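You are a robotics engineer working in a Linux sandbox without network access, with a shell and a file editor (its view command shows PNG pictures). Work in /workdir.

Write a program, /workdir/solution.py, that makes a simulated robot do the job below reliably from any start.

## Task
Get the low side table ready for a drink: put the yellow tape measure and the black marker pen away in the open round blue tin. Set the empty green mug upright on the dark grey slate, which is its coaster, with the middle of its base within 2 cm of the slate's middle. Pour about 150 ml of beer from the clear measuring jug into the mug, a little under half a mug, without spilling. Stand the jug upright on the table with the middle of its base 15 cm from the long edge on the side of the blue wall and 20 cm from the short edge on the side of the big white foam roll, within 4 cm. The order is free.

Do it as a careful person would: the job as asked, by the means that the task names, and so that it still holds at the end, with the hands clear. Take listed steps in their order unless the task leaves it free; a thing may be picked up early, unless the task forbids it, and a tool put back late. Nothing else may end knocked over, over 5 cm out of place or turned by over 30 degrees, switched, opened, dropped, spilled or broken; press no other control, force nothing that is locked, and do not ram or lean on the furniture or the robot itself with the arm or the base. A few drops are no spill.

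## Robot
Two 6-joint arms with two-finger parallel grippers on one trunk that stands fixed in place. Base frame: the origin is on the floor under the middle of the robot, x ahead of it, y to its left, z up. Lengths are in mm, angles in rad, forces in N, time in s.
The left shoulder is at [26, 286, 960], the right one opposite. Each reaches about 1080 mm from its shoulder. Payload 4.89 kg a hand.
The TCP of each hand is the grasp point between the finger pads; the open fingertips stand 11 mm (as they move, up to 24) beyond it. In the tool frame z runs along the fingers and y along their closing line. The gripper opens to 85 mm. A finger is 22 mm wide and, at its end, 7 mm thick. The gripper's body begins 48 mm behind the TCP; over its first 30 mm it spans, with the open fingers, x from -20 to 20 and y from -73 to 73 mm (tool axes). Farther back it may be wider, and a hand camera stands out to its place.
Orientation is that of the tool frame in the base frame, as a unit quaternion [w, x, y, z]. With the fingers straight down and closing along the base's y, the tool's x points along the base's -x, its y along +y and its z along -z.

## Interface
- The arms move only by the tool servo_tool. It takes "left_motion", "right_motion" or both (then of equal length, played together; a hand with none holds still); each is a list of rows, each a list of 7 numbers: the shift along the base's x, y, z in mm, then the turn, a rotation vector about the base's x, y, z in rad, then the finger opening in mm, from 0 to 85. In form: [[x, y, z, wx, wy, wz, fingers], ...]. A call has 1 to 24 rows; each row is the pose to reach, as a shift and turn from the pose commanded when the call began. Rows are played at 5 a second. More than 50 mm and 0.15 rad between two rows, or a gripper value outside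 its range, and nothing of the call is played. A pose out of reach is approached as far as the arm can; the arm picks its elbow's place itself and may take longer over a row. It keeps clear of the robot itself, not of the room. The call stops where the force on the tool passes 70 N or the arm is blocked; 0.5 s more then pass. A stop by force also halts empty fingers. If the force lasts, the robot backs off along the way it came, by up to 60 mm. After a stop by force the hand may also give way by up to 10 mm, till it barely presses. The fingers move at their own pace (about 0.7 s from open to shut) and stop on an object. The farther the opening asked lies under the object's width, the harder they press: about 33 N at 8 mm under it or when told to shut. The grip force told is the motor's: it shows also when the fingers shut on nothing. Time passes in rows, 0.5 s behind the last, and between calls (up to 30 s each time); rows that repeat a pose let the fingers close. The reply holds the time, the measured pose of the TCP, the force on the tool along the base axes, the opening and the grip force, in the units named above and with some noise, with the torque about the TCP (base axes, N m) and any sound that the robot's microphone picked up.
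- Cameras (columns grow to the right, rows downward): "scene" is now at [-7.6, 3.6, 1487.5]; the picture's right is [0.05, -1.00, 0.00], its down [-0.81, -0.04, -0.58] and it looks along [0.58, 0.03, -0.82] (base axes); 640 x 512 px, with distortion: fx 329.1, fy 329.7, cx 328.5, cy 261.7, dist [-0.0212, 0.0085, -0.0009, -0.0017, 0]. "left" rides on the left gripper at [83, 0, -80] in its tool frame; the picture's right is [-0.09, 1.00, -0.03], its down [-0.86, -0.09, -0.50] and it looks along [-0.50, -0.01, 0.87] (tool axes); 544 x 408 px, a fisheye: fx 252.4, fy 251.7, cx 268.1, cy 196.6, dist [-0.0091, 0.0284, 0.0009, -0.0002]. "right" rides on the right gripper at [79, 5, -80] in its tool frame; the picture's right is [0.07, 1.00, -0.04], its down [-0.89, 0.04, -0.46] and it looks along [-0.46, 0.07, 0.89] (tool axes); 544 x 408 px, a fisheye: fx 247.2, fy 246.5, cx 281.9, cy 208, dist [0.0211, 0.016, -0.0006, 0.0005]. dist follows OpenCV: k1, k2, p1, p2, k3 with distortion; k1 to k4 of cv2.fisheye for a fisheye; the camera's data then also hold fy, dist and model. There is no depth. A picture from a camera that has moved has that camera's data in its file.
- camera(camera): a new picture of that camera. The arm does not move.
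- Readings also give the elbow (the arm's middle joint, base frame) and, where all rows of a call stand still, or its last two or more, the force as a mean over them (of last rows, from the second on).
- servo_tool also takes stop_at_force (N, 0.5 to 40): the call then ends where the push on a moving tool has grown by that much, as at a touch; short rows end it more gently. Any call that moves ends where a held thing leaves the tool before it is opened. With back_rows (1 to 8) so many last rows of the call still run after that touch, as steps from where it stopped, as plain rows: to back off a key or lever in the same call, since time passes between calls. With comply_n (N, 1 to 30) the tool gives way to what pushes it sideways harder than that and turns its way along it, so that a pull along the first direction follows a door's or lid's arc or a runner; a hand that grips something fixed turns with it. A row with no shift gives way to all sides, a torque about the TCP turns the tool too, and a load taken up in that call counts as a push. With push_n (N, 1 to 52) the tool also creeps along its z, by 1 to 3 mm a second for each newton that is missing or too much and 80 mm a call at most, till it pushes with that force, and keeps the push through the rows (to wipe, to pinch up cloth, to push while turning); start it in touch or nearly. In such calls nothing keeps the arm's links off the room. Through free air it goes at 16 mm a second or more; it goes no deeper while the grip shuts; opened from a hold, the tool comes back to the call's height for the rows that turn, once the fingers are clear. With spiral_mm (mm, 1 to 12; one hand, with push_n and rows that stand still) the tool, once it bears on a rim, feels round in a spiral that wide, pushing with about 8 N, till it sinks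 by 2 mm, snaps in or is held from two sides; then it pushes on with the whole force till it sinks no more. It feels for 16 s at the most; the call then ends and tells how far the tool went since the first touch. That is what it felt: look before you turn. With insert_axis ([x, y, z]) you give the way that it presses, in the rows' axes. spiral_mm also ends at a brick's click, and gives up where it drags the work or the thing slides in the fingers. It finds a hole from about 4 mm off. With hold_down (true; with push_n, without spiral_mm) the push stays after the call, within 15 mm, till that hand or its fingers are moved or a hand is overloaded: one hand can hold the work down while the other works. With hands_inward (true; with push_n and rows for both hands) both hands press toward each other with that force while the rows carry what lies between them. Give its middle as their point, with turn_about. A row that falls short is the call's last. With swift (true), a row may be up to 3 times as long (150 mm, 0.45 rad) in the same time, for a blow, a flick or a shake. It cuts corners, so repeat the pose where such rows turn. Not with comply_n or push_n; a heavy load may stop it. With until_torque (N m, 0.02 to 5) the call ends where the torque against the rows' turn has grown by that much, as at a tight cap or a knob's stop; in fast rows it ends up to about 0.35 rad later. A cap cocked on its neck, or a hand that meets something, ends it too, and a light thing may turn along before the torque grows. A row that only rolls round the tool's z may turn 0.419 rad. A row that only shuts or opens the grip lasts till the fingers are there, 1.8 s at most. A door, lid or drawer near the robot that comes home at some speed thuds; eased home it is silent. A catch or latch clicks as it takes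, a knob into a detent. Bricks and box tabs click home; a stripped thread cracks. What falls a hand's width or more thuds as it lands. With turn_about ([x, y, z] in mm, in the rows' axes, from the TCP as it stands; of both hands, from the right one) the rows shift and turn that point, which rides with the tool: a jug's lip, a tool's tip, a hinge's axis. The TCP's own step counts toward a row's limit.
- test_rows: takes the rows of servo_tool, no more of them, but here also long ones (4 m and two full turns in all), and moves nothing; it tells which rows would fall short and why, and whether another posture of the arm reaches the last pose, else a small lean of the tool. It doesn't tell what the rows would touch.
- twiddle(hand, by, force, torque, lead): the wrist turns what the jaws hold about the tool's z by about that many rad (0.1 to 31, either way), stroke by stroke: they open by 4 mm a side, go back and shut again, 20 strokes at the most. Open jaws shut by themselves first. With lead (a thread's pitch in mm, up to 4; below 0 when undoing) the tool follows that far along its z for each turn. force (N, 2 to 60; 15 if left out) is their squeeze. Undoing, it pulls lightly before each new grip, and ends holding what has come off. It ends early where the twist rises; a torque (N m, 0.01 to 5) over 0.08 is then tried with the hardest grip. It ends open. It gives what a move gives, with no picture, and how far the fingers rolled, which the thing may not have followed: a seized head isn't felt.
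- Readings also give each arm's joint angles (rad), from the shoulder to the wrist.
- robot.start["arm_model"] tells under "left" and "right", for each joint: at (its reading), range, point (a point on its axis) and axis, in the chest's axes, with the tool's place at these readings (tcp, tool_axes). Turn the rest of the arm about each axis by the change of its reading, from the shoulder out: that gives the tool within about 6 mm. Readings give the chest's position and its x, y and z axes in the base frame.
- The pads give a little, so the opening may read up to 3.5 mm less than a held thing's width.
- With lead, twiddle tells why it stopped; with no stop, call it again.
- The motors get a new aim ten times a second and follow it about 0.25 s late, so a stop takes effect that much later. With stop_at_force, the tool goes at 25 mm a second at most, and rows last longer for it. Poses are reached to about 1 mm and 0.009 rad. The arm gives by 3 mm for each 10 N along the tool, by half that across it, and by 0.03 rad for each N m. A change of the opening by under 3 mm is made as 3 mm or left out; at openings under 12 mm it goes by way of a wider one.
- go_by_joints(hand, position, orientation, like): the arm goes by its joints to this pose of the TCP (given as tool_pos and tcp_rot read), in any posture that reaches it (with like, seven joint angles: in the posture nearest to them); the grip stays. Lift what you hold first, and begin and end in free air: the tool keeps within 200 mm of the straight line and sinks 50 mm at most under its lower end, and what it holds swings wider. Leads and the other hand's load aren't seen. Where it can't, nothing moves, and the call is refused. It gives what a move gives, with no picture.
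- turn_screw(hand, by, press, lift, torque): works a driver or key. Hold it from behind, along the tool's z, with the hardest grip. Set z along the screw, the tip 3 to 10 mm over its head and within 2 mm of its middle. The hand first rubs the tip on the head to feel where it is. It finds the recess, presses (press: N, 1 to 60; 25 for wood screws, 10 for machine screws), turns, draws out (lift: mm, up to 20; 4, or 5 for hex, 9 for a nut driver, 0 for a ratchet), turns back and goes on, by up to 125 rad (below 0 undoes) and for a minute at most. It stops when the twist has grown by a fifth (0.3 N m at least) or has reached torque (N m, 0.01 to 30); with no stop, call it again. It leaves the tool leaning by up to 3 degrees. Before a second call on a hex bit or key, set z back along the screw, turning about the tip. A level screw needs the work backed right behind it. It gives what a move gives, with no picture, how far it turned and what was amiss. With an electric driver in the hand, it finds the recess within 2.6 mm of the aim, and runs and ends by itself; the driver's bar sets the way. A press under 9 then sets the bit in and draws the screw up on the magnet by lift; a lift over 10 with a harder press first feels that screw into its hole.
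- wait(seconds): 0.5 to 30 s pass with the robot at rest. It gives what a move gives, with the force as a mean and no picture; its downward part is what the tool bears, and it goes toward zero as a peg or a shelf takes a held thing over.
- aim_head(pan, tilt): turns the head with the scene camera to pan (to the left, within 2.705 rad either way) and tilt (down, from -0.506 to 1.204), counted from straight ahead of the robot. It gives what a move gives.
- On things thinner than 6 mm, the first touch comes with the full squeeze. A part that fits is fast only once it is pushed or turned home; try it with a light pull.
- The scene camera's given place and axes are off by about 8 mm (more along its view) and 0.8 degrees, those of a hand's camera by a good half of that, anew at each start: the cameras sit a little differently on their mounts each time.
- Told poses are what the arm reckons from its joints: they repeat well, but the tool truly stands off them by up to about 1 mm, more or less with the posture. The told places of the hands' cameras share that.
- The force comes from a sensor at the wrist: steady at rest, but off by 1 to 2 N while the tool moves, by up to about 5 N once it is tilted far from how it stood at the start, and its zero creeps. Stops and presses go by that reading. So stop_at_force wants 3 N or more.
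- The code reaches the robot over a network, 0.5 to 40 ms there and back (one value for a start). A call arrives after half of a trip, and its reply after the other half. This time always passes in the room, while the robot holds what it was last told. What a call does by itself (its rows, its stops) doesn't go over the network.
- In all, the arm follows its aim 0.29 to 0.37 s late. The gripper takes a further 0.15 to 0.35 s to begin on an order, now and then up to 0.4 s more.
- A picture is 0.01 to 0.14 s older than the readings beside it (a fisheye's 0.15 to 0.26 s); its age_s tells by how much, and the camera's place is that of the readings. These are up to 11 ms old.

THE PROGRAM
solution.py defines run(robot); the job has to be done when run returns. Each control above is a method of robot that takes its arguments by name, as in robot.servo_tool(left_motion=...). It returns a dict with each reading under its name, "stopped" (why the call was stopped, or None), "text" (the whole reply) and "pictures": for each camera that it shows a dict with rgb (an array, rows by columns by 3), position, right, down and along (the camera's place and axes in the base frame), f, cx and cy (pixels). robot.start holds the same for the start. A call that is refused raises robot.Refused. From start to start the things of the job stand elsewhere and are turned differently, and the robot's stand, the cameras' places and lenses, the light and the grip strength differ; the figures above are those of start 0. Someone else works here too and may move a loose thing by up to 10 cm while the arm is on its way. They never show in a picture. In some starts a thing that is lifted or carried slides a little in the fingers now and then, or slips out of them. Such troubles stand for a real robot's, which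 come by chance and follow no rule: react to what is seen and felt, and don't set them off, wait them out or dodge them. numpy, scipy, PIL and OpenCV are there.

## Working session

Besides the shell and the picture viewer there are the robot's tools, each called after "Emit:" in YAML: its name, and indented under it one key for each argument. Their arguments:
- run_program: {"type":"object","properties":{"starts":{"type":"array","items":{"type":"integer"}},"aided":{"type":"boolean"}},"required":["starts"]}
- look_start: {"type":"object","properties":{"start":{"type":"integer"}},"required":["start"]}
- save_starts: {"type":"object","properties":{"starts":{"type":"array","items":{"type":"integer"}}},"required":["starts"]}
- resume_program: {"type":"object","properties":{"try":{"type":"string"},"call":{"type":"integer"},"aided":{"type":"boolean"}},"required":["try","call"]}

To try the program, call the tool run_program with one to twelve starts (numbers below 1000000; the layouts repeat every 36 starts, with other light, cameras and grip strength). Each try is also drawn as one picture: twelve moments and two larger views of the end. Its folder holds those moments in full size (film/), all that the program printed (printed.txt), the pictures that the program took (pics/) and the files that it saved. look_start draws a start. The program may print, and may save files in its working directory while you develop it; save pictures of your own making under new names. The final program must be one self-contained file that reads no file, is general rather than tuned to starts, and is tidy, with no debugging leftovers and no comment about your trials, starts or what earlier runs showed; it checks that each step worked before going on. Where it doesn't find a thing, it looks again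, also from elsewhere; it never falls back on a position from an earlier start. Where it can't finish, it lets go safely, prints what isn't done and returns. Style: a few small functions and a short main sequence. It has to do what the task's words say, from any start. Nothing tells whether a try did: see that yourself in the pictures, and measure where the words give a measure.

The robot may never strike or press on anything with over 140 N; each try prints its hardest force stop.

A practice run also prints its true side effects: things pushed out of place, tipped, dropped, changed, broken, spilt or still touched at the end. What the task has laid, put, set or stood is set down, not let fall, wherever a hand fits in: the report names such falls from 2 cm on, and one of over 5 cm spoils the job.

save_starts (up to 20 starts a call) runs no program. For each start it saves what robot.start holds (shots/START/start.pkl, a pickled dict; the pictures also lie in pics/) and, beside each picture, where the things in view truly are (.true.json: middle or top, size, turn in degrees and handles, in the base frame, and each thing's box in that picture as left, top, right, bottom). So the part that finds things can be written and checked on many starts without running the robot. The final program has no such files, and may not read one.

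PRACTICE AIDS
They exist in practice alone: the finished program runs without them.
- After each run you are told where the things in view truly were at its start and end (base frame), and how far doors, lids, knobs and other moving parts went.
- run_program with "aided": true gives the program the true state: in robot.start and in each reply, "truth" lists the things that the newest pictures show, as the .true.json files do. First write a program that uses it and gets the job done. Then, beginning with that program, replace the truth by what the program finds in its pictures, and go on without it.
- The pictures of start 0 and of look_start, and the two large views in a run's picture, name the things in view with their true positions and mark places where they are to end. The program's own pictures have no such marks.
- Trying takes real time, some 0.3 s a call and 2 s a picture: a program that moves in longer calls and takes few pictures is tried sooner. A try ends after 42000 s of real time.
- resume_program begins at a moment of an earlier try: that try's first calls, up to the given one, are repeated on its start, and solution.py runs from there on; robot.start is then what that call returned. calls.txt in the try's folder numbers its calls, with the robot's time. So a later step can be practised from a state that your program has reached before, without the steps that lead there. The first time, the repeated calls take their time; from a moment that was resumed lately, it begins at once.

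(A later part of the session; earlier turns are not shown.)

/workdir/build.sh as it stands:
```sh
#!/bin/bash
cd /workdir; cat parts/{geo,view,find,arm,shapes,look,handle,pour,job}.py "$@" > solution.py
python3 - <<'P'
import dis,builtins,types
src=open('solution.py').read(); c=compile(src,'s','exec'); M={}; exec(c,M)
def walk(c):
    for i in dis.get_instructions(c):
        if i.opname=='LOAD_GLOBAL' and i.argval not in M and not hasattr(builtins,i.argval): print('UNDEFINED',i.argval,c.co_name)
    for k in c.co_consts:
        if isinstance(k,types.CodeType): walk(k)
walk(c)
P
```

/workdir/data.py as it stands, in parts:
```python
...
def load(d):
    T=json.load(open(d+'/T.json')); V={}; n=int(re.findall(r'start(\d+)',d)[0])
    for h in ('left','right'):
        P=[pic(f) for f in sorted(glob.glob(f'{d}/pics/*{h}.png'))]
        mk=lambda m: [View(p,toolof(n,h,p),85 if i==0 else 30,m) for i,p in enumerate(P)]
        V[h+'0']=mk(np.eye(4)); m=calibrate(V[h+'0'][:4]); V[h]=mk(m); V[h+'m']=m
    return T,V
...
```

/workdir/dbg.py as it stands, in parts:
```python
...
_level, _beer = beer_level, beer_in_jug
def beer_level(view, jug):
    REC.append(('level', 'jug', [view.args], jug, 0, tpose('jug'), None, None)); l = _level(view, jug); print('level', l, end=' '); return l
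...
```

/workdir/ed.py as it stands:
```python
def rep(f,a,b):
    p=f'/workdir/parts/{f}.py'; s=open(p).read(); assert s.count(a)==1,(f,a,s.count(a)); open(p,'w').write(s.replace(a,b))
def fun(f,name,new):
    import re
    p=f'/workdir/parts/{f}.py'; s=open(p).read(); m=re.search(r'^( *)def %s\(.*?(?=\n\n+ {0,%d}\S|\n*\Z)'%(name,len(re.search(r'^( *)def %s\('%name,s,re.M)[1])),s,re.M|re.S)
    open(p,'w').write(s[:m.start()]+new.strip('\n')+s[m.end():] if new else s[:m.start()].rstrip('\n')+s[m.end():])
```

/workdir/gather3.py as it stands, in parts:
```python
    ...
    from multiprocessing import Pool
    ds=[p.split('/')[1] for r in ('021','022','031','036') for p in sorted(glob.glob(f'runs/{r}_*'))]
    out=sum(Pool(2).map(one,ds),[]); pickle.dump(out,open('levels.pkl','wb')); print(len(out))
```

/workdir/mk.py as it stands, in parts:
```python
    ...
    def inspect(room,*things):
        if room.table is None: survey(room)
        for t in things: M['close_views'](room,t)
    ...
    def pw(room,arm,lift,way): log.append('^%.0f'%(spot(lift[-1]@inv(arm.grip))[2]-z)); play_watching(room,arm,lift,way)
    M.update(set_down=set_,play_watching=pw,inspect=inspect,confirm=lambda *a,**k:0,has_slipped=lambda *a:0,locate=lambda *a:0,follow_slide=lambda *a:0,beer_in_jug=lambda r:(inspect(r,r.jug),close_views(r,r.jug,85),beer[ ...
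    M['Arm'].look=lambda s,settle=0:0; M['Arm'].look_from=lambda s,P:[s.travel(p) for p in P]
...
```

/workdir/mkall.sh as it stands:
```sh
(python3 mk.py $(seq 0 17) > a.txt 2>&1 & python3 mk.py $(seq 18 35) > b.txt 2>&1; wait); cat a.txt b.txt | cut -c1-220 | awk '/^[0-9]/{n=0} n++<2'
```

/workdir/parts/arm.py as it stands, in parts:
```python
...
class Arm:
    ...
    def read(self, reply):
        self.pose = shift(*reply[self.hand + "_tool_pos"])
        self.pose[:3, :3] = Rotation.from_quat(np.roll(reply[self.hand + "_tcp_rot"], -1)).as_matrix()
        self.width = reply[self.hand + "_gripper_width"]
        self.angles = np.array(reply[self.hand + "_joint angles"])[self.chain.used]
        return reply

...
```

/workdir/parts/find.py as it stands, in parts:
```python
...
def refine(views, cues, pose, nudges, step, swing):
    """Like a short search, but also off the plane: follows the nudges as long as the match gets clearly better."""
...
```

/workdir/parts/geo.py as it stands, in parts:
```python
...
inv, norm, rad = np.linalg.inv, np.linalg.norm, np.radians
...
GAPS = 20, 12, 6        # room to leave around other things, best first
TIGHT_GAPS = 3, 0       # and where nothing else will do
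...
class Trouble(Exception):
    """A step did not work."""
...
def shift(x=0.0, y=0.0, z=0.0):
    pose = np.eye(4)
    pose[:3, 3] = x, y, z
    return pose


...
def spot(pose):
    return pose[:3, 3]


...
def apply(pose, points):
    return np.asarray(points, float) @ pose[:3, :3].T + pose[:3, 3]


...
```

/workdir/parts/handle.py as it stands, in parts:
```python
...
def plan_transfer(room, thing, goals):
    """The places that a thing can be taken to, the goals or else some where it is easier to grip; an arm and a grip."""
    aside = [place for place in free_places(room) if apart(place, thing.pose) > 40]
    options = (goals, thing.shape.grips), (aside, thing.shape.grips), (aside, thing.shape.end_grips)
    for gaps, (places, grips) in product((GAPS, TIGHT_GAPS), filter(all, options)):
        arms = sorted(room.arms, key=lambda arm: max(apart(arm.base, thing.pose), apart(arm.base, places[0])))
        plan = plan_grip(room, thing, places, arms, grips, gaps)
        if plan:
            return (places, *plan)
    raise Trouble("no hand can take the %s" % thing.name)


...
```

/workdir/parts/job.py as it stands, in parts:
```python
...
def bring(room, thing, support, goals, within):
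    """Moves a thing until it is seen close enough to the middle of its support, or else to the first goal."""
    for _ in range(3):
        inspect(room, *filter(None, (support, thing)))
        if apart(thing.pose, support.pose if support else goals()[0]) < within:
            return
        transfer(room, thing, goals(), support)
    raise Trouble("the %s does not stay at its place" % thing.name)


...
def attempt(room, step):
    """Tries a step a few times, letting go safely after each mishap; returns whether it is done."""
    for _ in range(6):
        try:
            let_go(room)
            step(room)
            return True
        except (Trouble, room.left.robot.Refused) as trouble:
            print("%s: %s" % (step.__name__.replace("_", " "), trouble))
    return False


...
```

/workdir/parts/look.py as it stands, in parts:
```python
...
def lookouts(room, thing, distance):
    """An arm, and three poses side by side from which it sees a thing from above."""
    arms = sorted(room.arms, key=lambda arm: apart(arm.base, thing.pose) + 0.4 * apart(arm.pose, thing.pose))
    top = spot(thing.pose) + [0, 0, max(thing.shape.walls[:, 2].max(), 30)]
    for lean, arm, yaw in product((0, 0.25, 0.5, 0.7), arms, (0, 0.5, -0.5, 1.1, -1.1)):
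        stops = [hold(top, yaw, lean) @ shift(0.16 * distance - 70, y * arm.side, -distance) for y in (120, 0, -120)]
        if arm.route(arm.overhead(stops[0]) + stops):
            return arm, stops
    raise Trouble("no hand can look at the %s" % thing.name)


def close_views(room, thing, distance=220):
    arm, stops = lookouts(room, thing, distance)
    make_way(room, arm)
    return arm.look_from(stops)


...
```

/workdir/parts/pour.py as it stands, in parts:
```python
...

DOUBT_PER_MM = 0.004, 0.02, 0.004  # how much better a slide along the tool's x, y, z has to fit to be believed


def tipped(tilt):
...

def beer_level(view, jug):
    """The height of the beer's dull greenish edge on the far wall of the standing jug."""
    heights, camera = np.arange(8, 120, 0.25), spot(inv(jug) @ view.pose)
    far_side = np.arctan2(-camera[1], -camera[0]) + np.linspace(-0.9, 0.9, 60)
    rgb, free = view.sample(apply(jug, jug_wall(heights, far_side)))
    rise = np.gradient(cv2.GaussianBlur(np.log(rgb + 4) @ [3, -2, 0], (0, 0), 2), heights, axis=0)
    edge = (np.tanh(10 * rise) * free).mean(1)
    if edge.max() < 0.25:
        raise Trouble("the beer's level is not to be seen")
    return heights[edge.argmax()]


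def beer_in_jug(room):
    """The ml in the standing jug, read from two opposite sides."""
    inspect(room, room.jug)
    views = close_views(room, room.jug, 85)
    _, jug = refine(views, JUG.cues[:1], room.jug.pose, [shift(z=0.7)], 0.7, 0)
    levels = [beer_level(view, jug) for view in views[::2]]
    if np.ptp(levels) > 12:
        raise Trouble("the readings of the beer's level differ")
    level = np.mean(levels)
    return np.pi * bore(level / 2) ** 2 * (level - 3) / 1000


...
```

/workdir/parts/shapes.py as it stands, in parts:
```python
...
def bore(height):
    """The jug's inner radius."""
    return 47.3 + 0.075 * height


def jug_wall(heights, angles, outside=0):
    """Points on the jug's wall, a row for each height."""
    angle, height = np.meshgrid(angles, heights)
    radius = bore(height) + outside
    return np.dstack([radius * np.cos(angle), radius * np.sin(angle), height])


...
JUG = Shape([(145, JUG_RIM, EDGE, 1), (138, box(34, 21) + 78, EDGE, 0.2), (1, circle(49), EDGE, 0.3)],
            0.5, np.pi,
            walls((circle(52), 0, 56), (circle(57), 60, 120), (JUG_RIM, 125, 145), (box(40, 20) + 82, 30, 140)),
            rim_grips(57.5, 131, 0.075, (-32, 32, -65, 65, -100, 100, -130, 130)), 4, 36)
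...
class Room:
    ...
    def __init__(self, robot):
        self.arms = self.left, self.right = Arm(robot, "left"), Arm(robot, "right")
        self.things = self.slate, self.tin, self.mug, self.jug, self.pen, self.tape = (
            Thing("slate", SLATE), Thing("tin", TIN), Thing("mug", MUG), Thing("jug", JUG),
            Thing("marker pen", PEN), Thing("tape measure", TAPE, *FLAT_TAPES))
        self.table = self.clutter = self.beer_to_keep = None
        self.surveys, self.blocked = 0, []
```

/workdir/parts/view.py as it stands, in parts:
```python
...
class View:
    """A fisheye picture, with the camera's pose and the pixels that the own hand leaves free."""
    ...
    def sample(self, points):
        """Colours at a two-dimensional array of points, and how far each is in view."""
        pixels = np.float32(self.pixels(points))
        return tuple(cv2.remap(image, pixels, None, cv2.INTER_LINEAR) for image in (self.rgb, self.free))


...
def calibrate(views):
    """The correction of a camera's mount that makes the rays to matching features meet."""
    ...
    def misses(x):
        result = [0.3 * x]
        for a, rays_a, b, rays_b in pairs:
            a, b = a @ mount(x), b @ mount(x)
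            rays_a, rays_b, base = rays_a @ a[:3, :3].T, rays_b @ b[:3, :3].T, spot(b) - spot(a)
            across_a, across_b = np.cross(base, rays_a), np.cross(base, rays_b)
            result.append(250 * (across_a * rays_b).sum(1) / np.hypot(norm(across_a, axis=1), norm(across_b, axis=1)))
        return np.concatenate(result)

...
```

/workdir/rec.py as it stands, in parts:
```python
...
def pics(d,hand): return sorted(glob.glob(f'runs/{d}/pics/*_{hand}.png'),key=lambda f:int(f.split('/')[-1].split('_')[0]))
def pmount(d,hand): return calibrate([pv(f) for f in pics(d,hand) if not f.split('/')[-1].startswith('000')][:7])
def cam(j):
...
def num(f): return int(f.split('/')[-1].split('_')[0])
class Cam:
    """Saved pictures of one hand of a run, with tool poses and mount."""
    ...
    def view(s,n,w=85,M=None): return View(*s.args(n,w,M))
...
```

```bash
cd /workdir && python3 - <<'E'
from ed import *
fun('pour','beer_level','''
def beer_edge(view, jug):
    """How clearly the beer's dull greenish edge shows at each of the LEVELS on the far wall of the standing jug."""
    camera = spot(inv(jug) @ view.pose)
    far_side = np.arctan2(-camera[1], -camera[0]) + np.linspace(-0.9, 0.9, 60)
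    rgb, free = view.sample(apply(jug, jug_wall(LEVELS, far_side)))
    rise = np.gradient(cv2.GaussianBlur(np.log(rgb + 4) @ [3, -2, 0], (0, 0), 2), LEVELS, axis=0)
    return (np.tanh(10 * rise) * free).mean(1)


def beer_level(views, jug):
    """The level that the views roughly agree on, then read finely from the two opposite sides."""
    clearness = np.array([beer_edge(view, jug) for view in views])
    near = np.abs(LEVELS - LEVELS[:, None]) <= 4
    agreement = (near[:, None] * clearness).max(2).mean(1)
    if agreement.max() < 0.33:
        raise Trouble("the beer's level is not to be seen")
    return LEVELS[(near[agreement.argmax()] * clearness[::2]).argmax(1)].mean()
''')
fun('pour','beer_in_jug','''
def beer_in_jug(room):
    """The ml in the standing jug."""
    inspect(room, room.jug)
    views = close_views(room, room.jug, 85)
    _, jug = refine(views, JUG.cues[:1], room.jug.pose, [shift(z=0.7)], 0.7, 0)
    level = beer_level(views, jug)
    return np.pi * bore(level / 2) ** 2 * (level - 3) / 1000
''')
rep('pour','''has to fit to be believed
''','''has to fit to be believed
LEVELS = np.arange(8, 120, 0.25)
''')
rep('look','''    """An arm, and three poses side by side from which it sees a thing from above."""''','''    """An arm, and three poses side by side from which it sees a thing from above; other ones after each mishap."""''')
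rep('look','''    for lean, arm, yaw in product((0, 0.25, 0.5, 0.7), arms, (0, 0.5, -0.5, 1.1, -1.1)):
''','''    yaws = np.array([0, 0.5, -0.5, 1.1, -1.1]) + 0.35 * np.sin(2 * room.mishaps)
    for lean, arm, yaw in product((0, 0.25, 0.5, 0.7), arms, yaws):
''')
rep('shapes','self.surveys, self.blocked = 0, []','self.surveys, self.mishaps, self.blocked = 0, 0, []')
rep('job','''            print("%s: %s" % (step.__name__''','''            room.mishaps += 1
            print("%s: %s" % (step.__name__''')
rep('job','''    for _ in range(3):
        inspect(room, *filter''','''    for _ in range(4):
        inspect(room, *filter''')
rep('handle','''    options = (goals, thing.shape.grips), (aside, thing.shape.grips), (aside, thing.shape.end_grips)
    for gaps, (places, grips) in product((GAPS, TIGHT_GAPS), filter(all, options)):
''','''    options = product((GAPS, TIGHT_GAPS), (goals, aside), (thing.shape.grips, thing.shape.end_grips))
    for gaps, places, grips in filter(all, options):
''')
E
cat > t.py <<'E'
from rec import *
L=[(d,beer_level([View(*a) for a in A],P)) for d,n,A,P in pickle.load(open('levels.pkl','rb'))]
print(np.array([l for d,l in L]))
E
export OMP_NUM_THREADS=1; python3 t.py & python3 mk.py 16 26 7 34; wait
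cat > t.py <<'E'
from rec import *
import inspect as I
src=open('parts/view.py').read()
G=dict(globals()); exec(src.replace("result = [0.3 * x]","result = [0.03 * x] * 100"),G)
def one(d):
    out=[]
    for h in('left','right'):
        c=Cam(d,h); vs=[c.view(num(f),85,np.eye(4)) for f in c.fs[:10]]
        Ms=[calibrate(vs[:4]),G['calibrate'](vs[:4]),G['calibrate'](vs)]
        P=[0,100,400]; e=[norm(apply(M,P)-apply(c.M,P)) for M in Ms]
        if max(e)>5: print(d,h,np.array(e),spot(c.M),spot(Ms[1]),flush=True)
        out.append(e)
    return out
from multiprocessing import Pool
ds=[p.split('/')[1] for r in ('031','036') for p in sorted(glob.glob(f'runs/{r}_*'))]
print(np.mean(sum(Pool(2).map(one,ds),[]),0))
E
python3 t.py
```

```text
[49.1 49.  31.8 49.1 49.1 31.  49.6 30.1 47.9 30.4 48.4 29.8 49.5 32.5
 50.4 30.1 49.2 31.9 49.1 31.1 50.8 31.8 49.4 31.4 48.9 29.2 48.8 29.2
 49.6 30.6 50.1 30.8 50.2 29.  49.6 30.9 49.8 48.5 30.8 49.1 30.  48.9
 29.2 48.8 31.2 50.6 30.4 49.  30.5 49.8 49.9 48.9 29.2 49.  48.6 30.1
 50.6 30.5 48.5 29.4 49.8 29.2 48.6 31.4 49.9 29.2 48.8 29.1 49.4 30.1
 48.5 29.1 49.8 30.6 48.9 30.6 49.4 49.5 30.9 48.9 29.6 49.9 49.  49.5
 49.  48.9 48.6 50.1 29.8 48.9 29.4 49.8 30.2 48.8 30.4 50.4 29.2 50.
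 29.9 48.9 29.4]
16 5s cpu, sim 362s mar:l17 tap:l0 ^138 off 23 z 4 gap 12 11 s0 mug:r0 ^32 jug:r4 ^32 h-15 ^33
26 6s cpu, sim 378s mar:l17 tap:l17 ^138 off 32 z 8 gap 12 12 s6 mug:r0 ^32 jug:r4 ^32 h-25 ^33
7 6s cpu, sim 360s mar:l17 tap:l0 ^138 off 23 z 4 gap 12 11 s0 mug:r0 ^32 jug:r4 ^32 h-15 ^33
34 7s cpu, sim 386s mar:l17 tap:l0 ^138 off 23 z 4 gap 12 11 s0 mug:l0 ^32 jug:r4 ^32 jug:r4 ^32 h-25 ^33
036_start1813 left [7.5 7.3 0. ] [-3.   1.6 -0.8] [0.4 3.4 5.2]
036_start1826 left [25.2  2.8  0.5] [-0.3  8.1 10.4] [-1.1  7.8  7.6]
[2.  1.6 0. ]
```

```bash
cd /workdir && python3 - <<'E'
from ed import *
rep('view','''        result = [0.3 * x]
''','''        result = [0.03 * x] * 100  # a pull toward no correction, in parts too small to pass for outliers
''')
E
sed -i 's/^def beer_level(view, jug):/def beer_level(views, jug):/; s/\[view.args\], jug, 0, tpose(.jug.), None, None)); l = _level(view, jug)/[v.args for v in views], jug, 0, tpose("jug"), None, None)); l = _level(views, jug)/' dbg.py
./build.sh; awk 'length>120' solution.py; cp solution.py sol_037.py; rm -rf parts_bak37; cp -r parts parts_bak37; export OMP_NUM_THREADS=1; bash mkall.sh | grep -c cpu; grep -v cpu a.txt b.txt
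```

```text
36
```

Emit:
run_program:
  starts: [1826,1813,1442,2176]

```text
start 1826: the program ran to its end; ended at 655 s after 407 calls; force stops 0; side effects: none; picture: runs/037_start1826/film.png
truly, at the start (base frame, mm): tape measure middle [660.0, 127.0, 467.0], turned -6.0 degrees; biscuit tin middle [844.0, 95.0, 473.0], turned -3.0 degrees; marker pen middle [592.0, -169.0, 438.0], turned -3.0 degrees; mug middle [682.0, -205.0, 478.0], turned -3.0 degrees; slate top [612.0, 13.0, 439.0], turned 135.0 degrees; measuring jug middle [837.0, -217.0, 503.0], turned -104.0 degrees; low side table top [770.0, 28.0, 430.0], turned -3.0 degrees; dark cabinet left door middle [826.0, 567.0, 817.0], turned to 0.0 degrees (shut 0.0, open 100.0); plastic strip coil middle [709.0, 262.0, 467.0], turned 31.0 degrees; marker cap middle [592.0, -217.0, 439.0], turned -3.0 degrees; tape measure lock middle [616.0, 132.0, 470.0], slid to 0.1 (shut 0.0, open 8.0); orange torch middle [546.0, 342.0, 450.0], turned 65.0 degrees
truly, at the end (base frame, mm): tape measure middle [826.0, 83.0, 471.0], turned -65.0 degrees; biscuit tin middle [844.0, 95.0, 473.0], turned -3.0 degrees; marker pen middle [858.0, 107.0, 442.0], turned 22.0 degrees; mug middle [593.0, 12.0, 487.0], turned 180.0 degrees; slate top [612.0, 13.0, 439.0], turned 135.0 degrees; measuring jug middle [887.0, -152.0, 503.0], turned -105.0 degrees; low side table top [770.0, 28.0, 430.0], turned -3.0 degrees
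truly, parts that move: dark cabinet left door turns from 0 (shut) to 100 (open) degrees: 0 at the start, 0 to 0 on the way, 0 at the end; tape measure lock slides from 0 (shut) to 8 (open) mm: 0.1 at the start, 0.1 to 0.1 on the way, 0.1 at the end; dark cabinet right door turns from 0 (shut) to 100 (open) degrees: 0 at the start, 0 to 0 on the way, 0 at the end; measuring tape slides from 0 (shut) to 204 (open) mm: -0 at the start, -0 to -0 on the way, -0 at the end; torch button slides from 0 (shut) to 2 (open) mm: -0 at the start, -0 to -0 on the way, -0 at the end; kitchen spray trigger turns from 0 (shut) to 19 (open) degrees: -0 at the start, -0 to -0 on the way, -0 at the end
about 155 ml of beer are poured
done: pour beer
done: stand jug aside
done: set mug on slate
done: put pen away
done: put tape away

start 1813: the program ran to its end; ended at 676 s after 413 calls; force stops 0; side effects: none; picture: runs/037_start1813/film.png
truly, at the start (base frame, mm): tape measure middle [651.0, 203.0, 474.0], turned 4.0 degrees; biscuit tin middle [851.0, 129.0, 479.0], turned 0.0 degrees; marker pen middle [614.0, -148.0, 445.0], turned 0.0 degrees; mug middle [695.0, -263.0, 484.0], turned 0.0 degrees; slate top [654.0, 39.0, 446.0], turned -104.0 degrees; measuring jug middle [856.0, -209.0, 509.0], turned 86.0 degrees; low side table top [781.0, 59.0, 437.0], turned 0.0 degrees; tape measure lock middle [607.0, 201.0, 477.0], slid to 0.1 (shut 0.0, open 8.0); orange torch middle [582.0, 309.0, 457.0], turned 106.0 degrees; plastic strip coil middle [725.0, 328.0, 474.0], turned 5.0 degrees; dark cabinet left door middle [806.0, 600.0, 823.0], turned to 0.0 degrees (shut 0.0, open 100.0); marker cap middle [617.0, -196.0, 445.0], turned 0.0 degrees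; packing foam roll middle [604.0, -604.0, 447.0], turned 0.0 degrees
truly, at the end (base frame, mm): tape measure middle [828.0, 122.0, 478.0], turned -84.0 degrees; biscuit tin middle [851.0, 129.0, 479.0], turned 0.0 degrees; marker pen middle [865.0, 135.0, 449.0], turned 5.0 degrees; mug middle [637.0, 37.0, 493.0], turned -177.0 degrees; slate top [654.0, 39.0, 446.0], turned -104.0 degrees; measuring jug middle [895.0, -99.0, 509.0], turned 177.0 degrees; low side table top [781.0, 59.0, 437.0], turned 0.0 degrees
truly, parts that move: tape measure lock slides from 0 (shut) to 8 (open) mm: 0.1 at the start, 0.1 to 0.1 on the way, 0.1 at the end; dark cabinet left door turns from 0 (shut) to 100 (open) degrees: 0 at the start, 0 to 0 on the way, 0 at the end; torch button slides from 0 (shut) to 2 (open) mm: -0 at the start, -0 to -0 on the way, -0 at the end; dark cabinet right door turns from 0 (shut) to 100 (open) degrees: 0 at the start, 0 to 0 on the way, 0 at the end; measuring tape slides from 0 (shut) to 204 (open) mm: -0 at the start, -0 to -0 on the way, -0 at the end; tool case lid turns from 0 (shut) to 105 (open) degrees: -0 at the start, -0 to -0 on the way, -0 at the end; kitchen spray trigger turns from 0 (shut) to 19 (open) degrees: -0 at the start, -0 to -0 on the way, -0 at the end
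about 153 ml of beer are poured
done: pour beer
done: stand jug aside
done: set mug on slate
done: put pen away
done: put tape away

start 1442: the program ran to its end; ended at 743 s after 465 calls; force stops 0; side effects: none; picture: runs/037_start1442/film.png
truly, at the start (base frame, mm): tape measure middle [547.0, 100.0, 482.0], turned 52.0 degrees; biscuit tin middle [853.0, 8.0, 487.0], turned -5.0 degrees; marker pen middle [595.0, -248.0, 453.0], turned -5.0 degrees; mug middle [771.0, -379.0, 492.0], turned -5.0 degrees; slate top [631.0, -70.0, 454.0], turned 110.0 degrees; measuring jug middle [780.0, -206.0, 517.0], turned -97.0 degrees; low side table top [778.0, -56.0, 445.0], turned -5.0 degrees; marker cap middle [593.0, -297.0, 454.0], turned -5.0 degrees; plastic strip coil middle [738.0, 167.0, 481.0], turned 2.0 degrees; dark cabinet left door middle [848.0, 481.0, 832.0], turned to 0.0 degrees (shut 0.0, open 100.0); torch button middle [605.0, 226.0, 482.0], slid to -0.0 (shut 0.0, open 2.0); orange torch middle [600.0, 222.0, 465.0], turned 37.0 degrees; tape measure lock middle [520.0, 65.0, 485.0], slid to 0.1 (shut 0.0, open 8.0); packing foam roll middle [547.0, -702.0, 451.0], turned -5.0 degrees; measuring tape middle [538.0, 89.0, 451.0], slid to -0.0 (shut 0.0, open 204.0); slate middle [631.0, -70.0, 449.0], turned 110.0 degrees
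truly, at the end (base frame, mm): tape measure middle [872.0, 25.0, 486.0], turned 115.0 degrees; biscuit tin middle [853.0, 8.0, 487.0], turned -5.0 degrees; marker pen middle [837.0, 8.0, 457.0], turned 23.0 degrees; mug middle [615.0, -70.0, 501.0], turned 178.0 degrees; slate top [631.0, -70.0, 454.0], turned 110.0 degrees; measuring jug middle [890.0, -241.0, 517.0], turned -95.0 degrees; low side table top [778.0, -56.0, 445.0], turned -5.0 degrees
truly, parts that move: dark cabinet left door turns from 0 (shut) to 100 (open) degrees: 0 at the start, 0 to 0 on the way, 0 at the end; torch button slides from 0 (shut) to 2 (open) mm: -0 at the start, -0 to -0 on the way, -0 at the end; tape measure lock slides from 0 (shut) to 8 (open) mm: 0.1 at the start, 0.1 to 0.2 on the way, 0.2 at the end; measuring tape slides from 0 (shut) to 204 (open) mm: -0 at the start, -0 to -0 on the way, -0 at the end; tool case lid turns from 0 (shut) to 105 (open) degrees: -0 at the start, -0 to -0 on the way, -0 at the end; kitchen spray trigger turns from 0 (shut) to 19 (open) degrees: -0 at the start, -0 to -0 on the way, -0 at the end
pour beer: the mug has been moved
about 146 ml of beer are poured
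done: pour beer
done: stand jug aside
done: set mug on slate
done: put pen away
done: put tape away

start 2176: the program ran to its end; ended at 647 s after 400 calls; force stops 0; side effects: none; picture: runs/037_start2176/film.png
truly, at the start (base frame, mm): tape measure middle [630.0, 112.0, 479.0], turned -58.0 degrees; biscuit tin middle [779.0, 42.0, 484.0], turned -6.0 degrees; marker pen middle [514.0, -209.0, 450.0], turned -6.0 degrees; mug middle [607.0, -210.0, 489.0], turned -6.0 degrees; slate top [479.0, 25.0, 451.0], turned 100.0 degrees; measuring jug middle [741.0, -263.0, 514.0], turned -90.0 degrees; low side table top [702.0, -21.0, 442.0], turned -6.0 degrees; tape measure lock middle [607.0, 150.0, 482.0], slid to 0.1 (shut 0.0, open 8.0); plastic strip coil middle [651.0, 261.0, 482.0], turned 47.0 degrees; marker cap middle [512.0, -257.0, 451.0], turned -6.0 degrees; lid middle [879.0, 232.0, 459.0], turned -6.0 degrees; torch button middle [522.0, 294.0, 479.0], slid to -0.0 (shut 0.0, open 2.0); dark cabinet left door middle [785.0, 514.0, 829.0], turned to 0.0 degrees (shut 0.0, open 100.0); slate middle [479.0, 25.0, 446.0], turned 100.0 degrees; orange torch middle [518.0, 289.0, 462.0], turned 49.0 degrees; packing foam roll middle [456.0, -661.0, 439.0], turned -6.0 degrees
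truly, at the end (base frame, mm): tape measure middle [754.0, 38.0, 483.0], turned -88.0 degrees; biscuit tin middle [779.0, 42.0, 484.0], turned -6.0 degrees; marker pen middle [792.0, 52.0, 454.0], turned 1.0 degrees; mug middle [462.0, 24.0, 498.0], turned 176.0 degrees; slate top [479.0, 25.0, 451.0], turned 100.0 degrees; measuring jug middle [815.0, -209.0, 514.0], turned -89.0 degrees; low side table top [702.0, -21.0, 442.0], turned -6.0 degrees
truly, parts that move: tape measure lock slides from 0 (shut) to 8 (open) mm: 0.1 at the start, 0.1 to 0.1 on the way, 0.1 at the end; torch button slides from 0 (shut) to 2 (open) mm: -0 at the start, -0 to -0 on the way, -0 at the end; dark cabinet left door turns from 0 (shut) to 100 (open) degrees: 0 at the start, 0 to 0 on the way, 0 at the end; dark cabinet right door turns from 0 (shut) to 100 (open) degrees: 0 at the start, 0 to 0 on the way, 0 at the end; measuring tape slides from 0 (shut) to 204 (open) mm: -0 at the start, -0 to -0 on the way, -0 at the end; kitchen spray trigger turns from 0 (shut) to 19 (open) degrees: -0 at the start, -0 to -0 on the way, -0 at the end
about 140 ml of beer are poured
done: pour beer
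done: stand jug aside
done: set mug on slate
done: put pen away
done: put tape away
```

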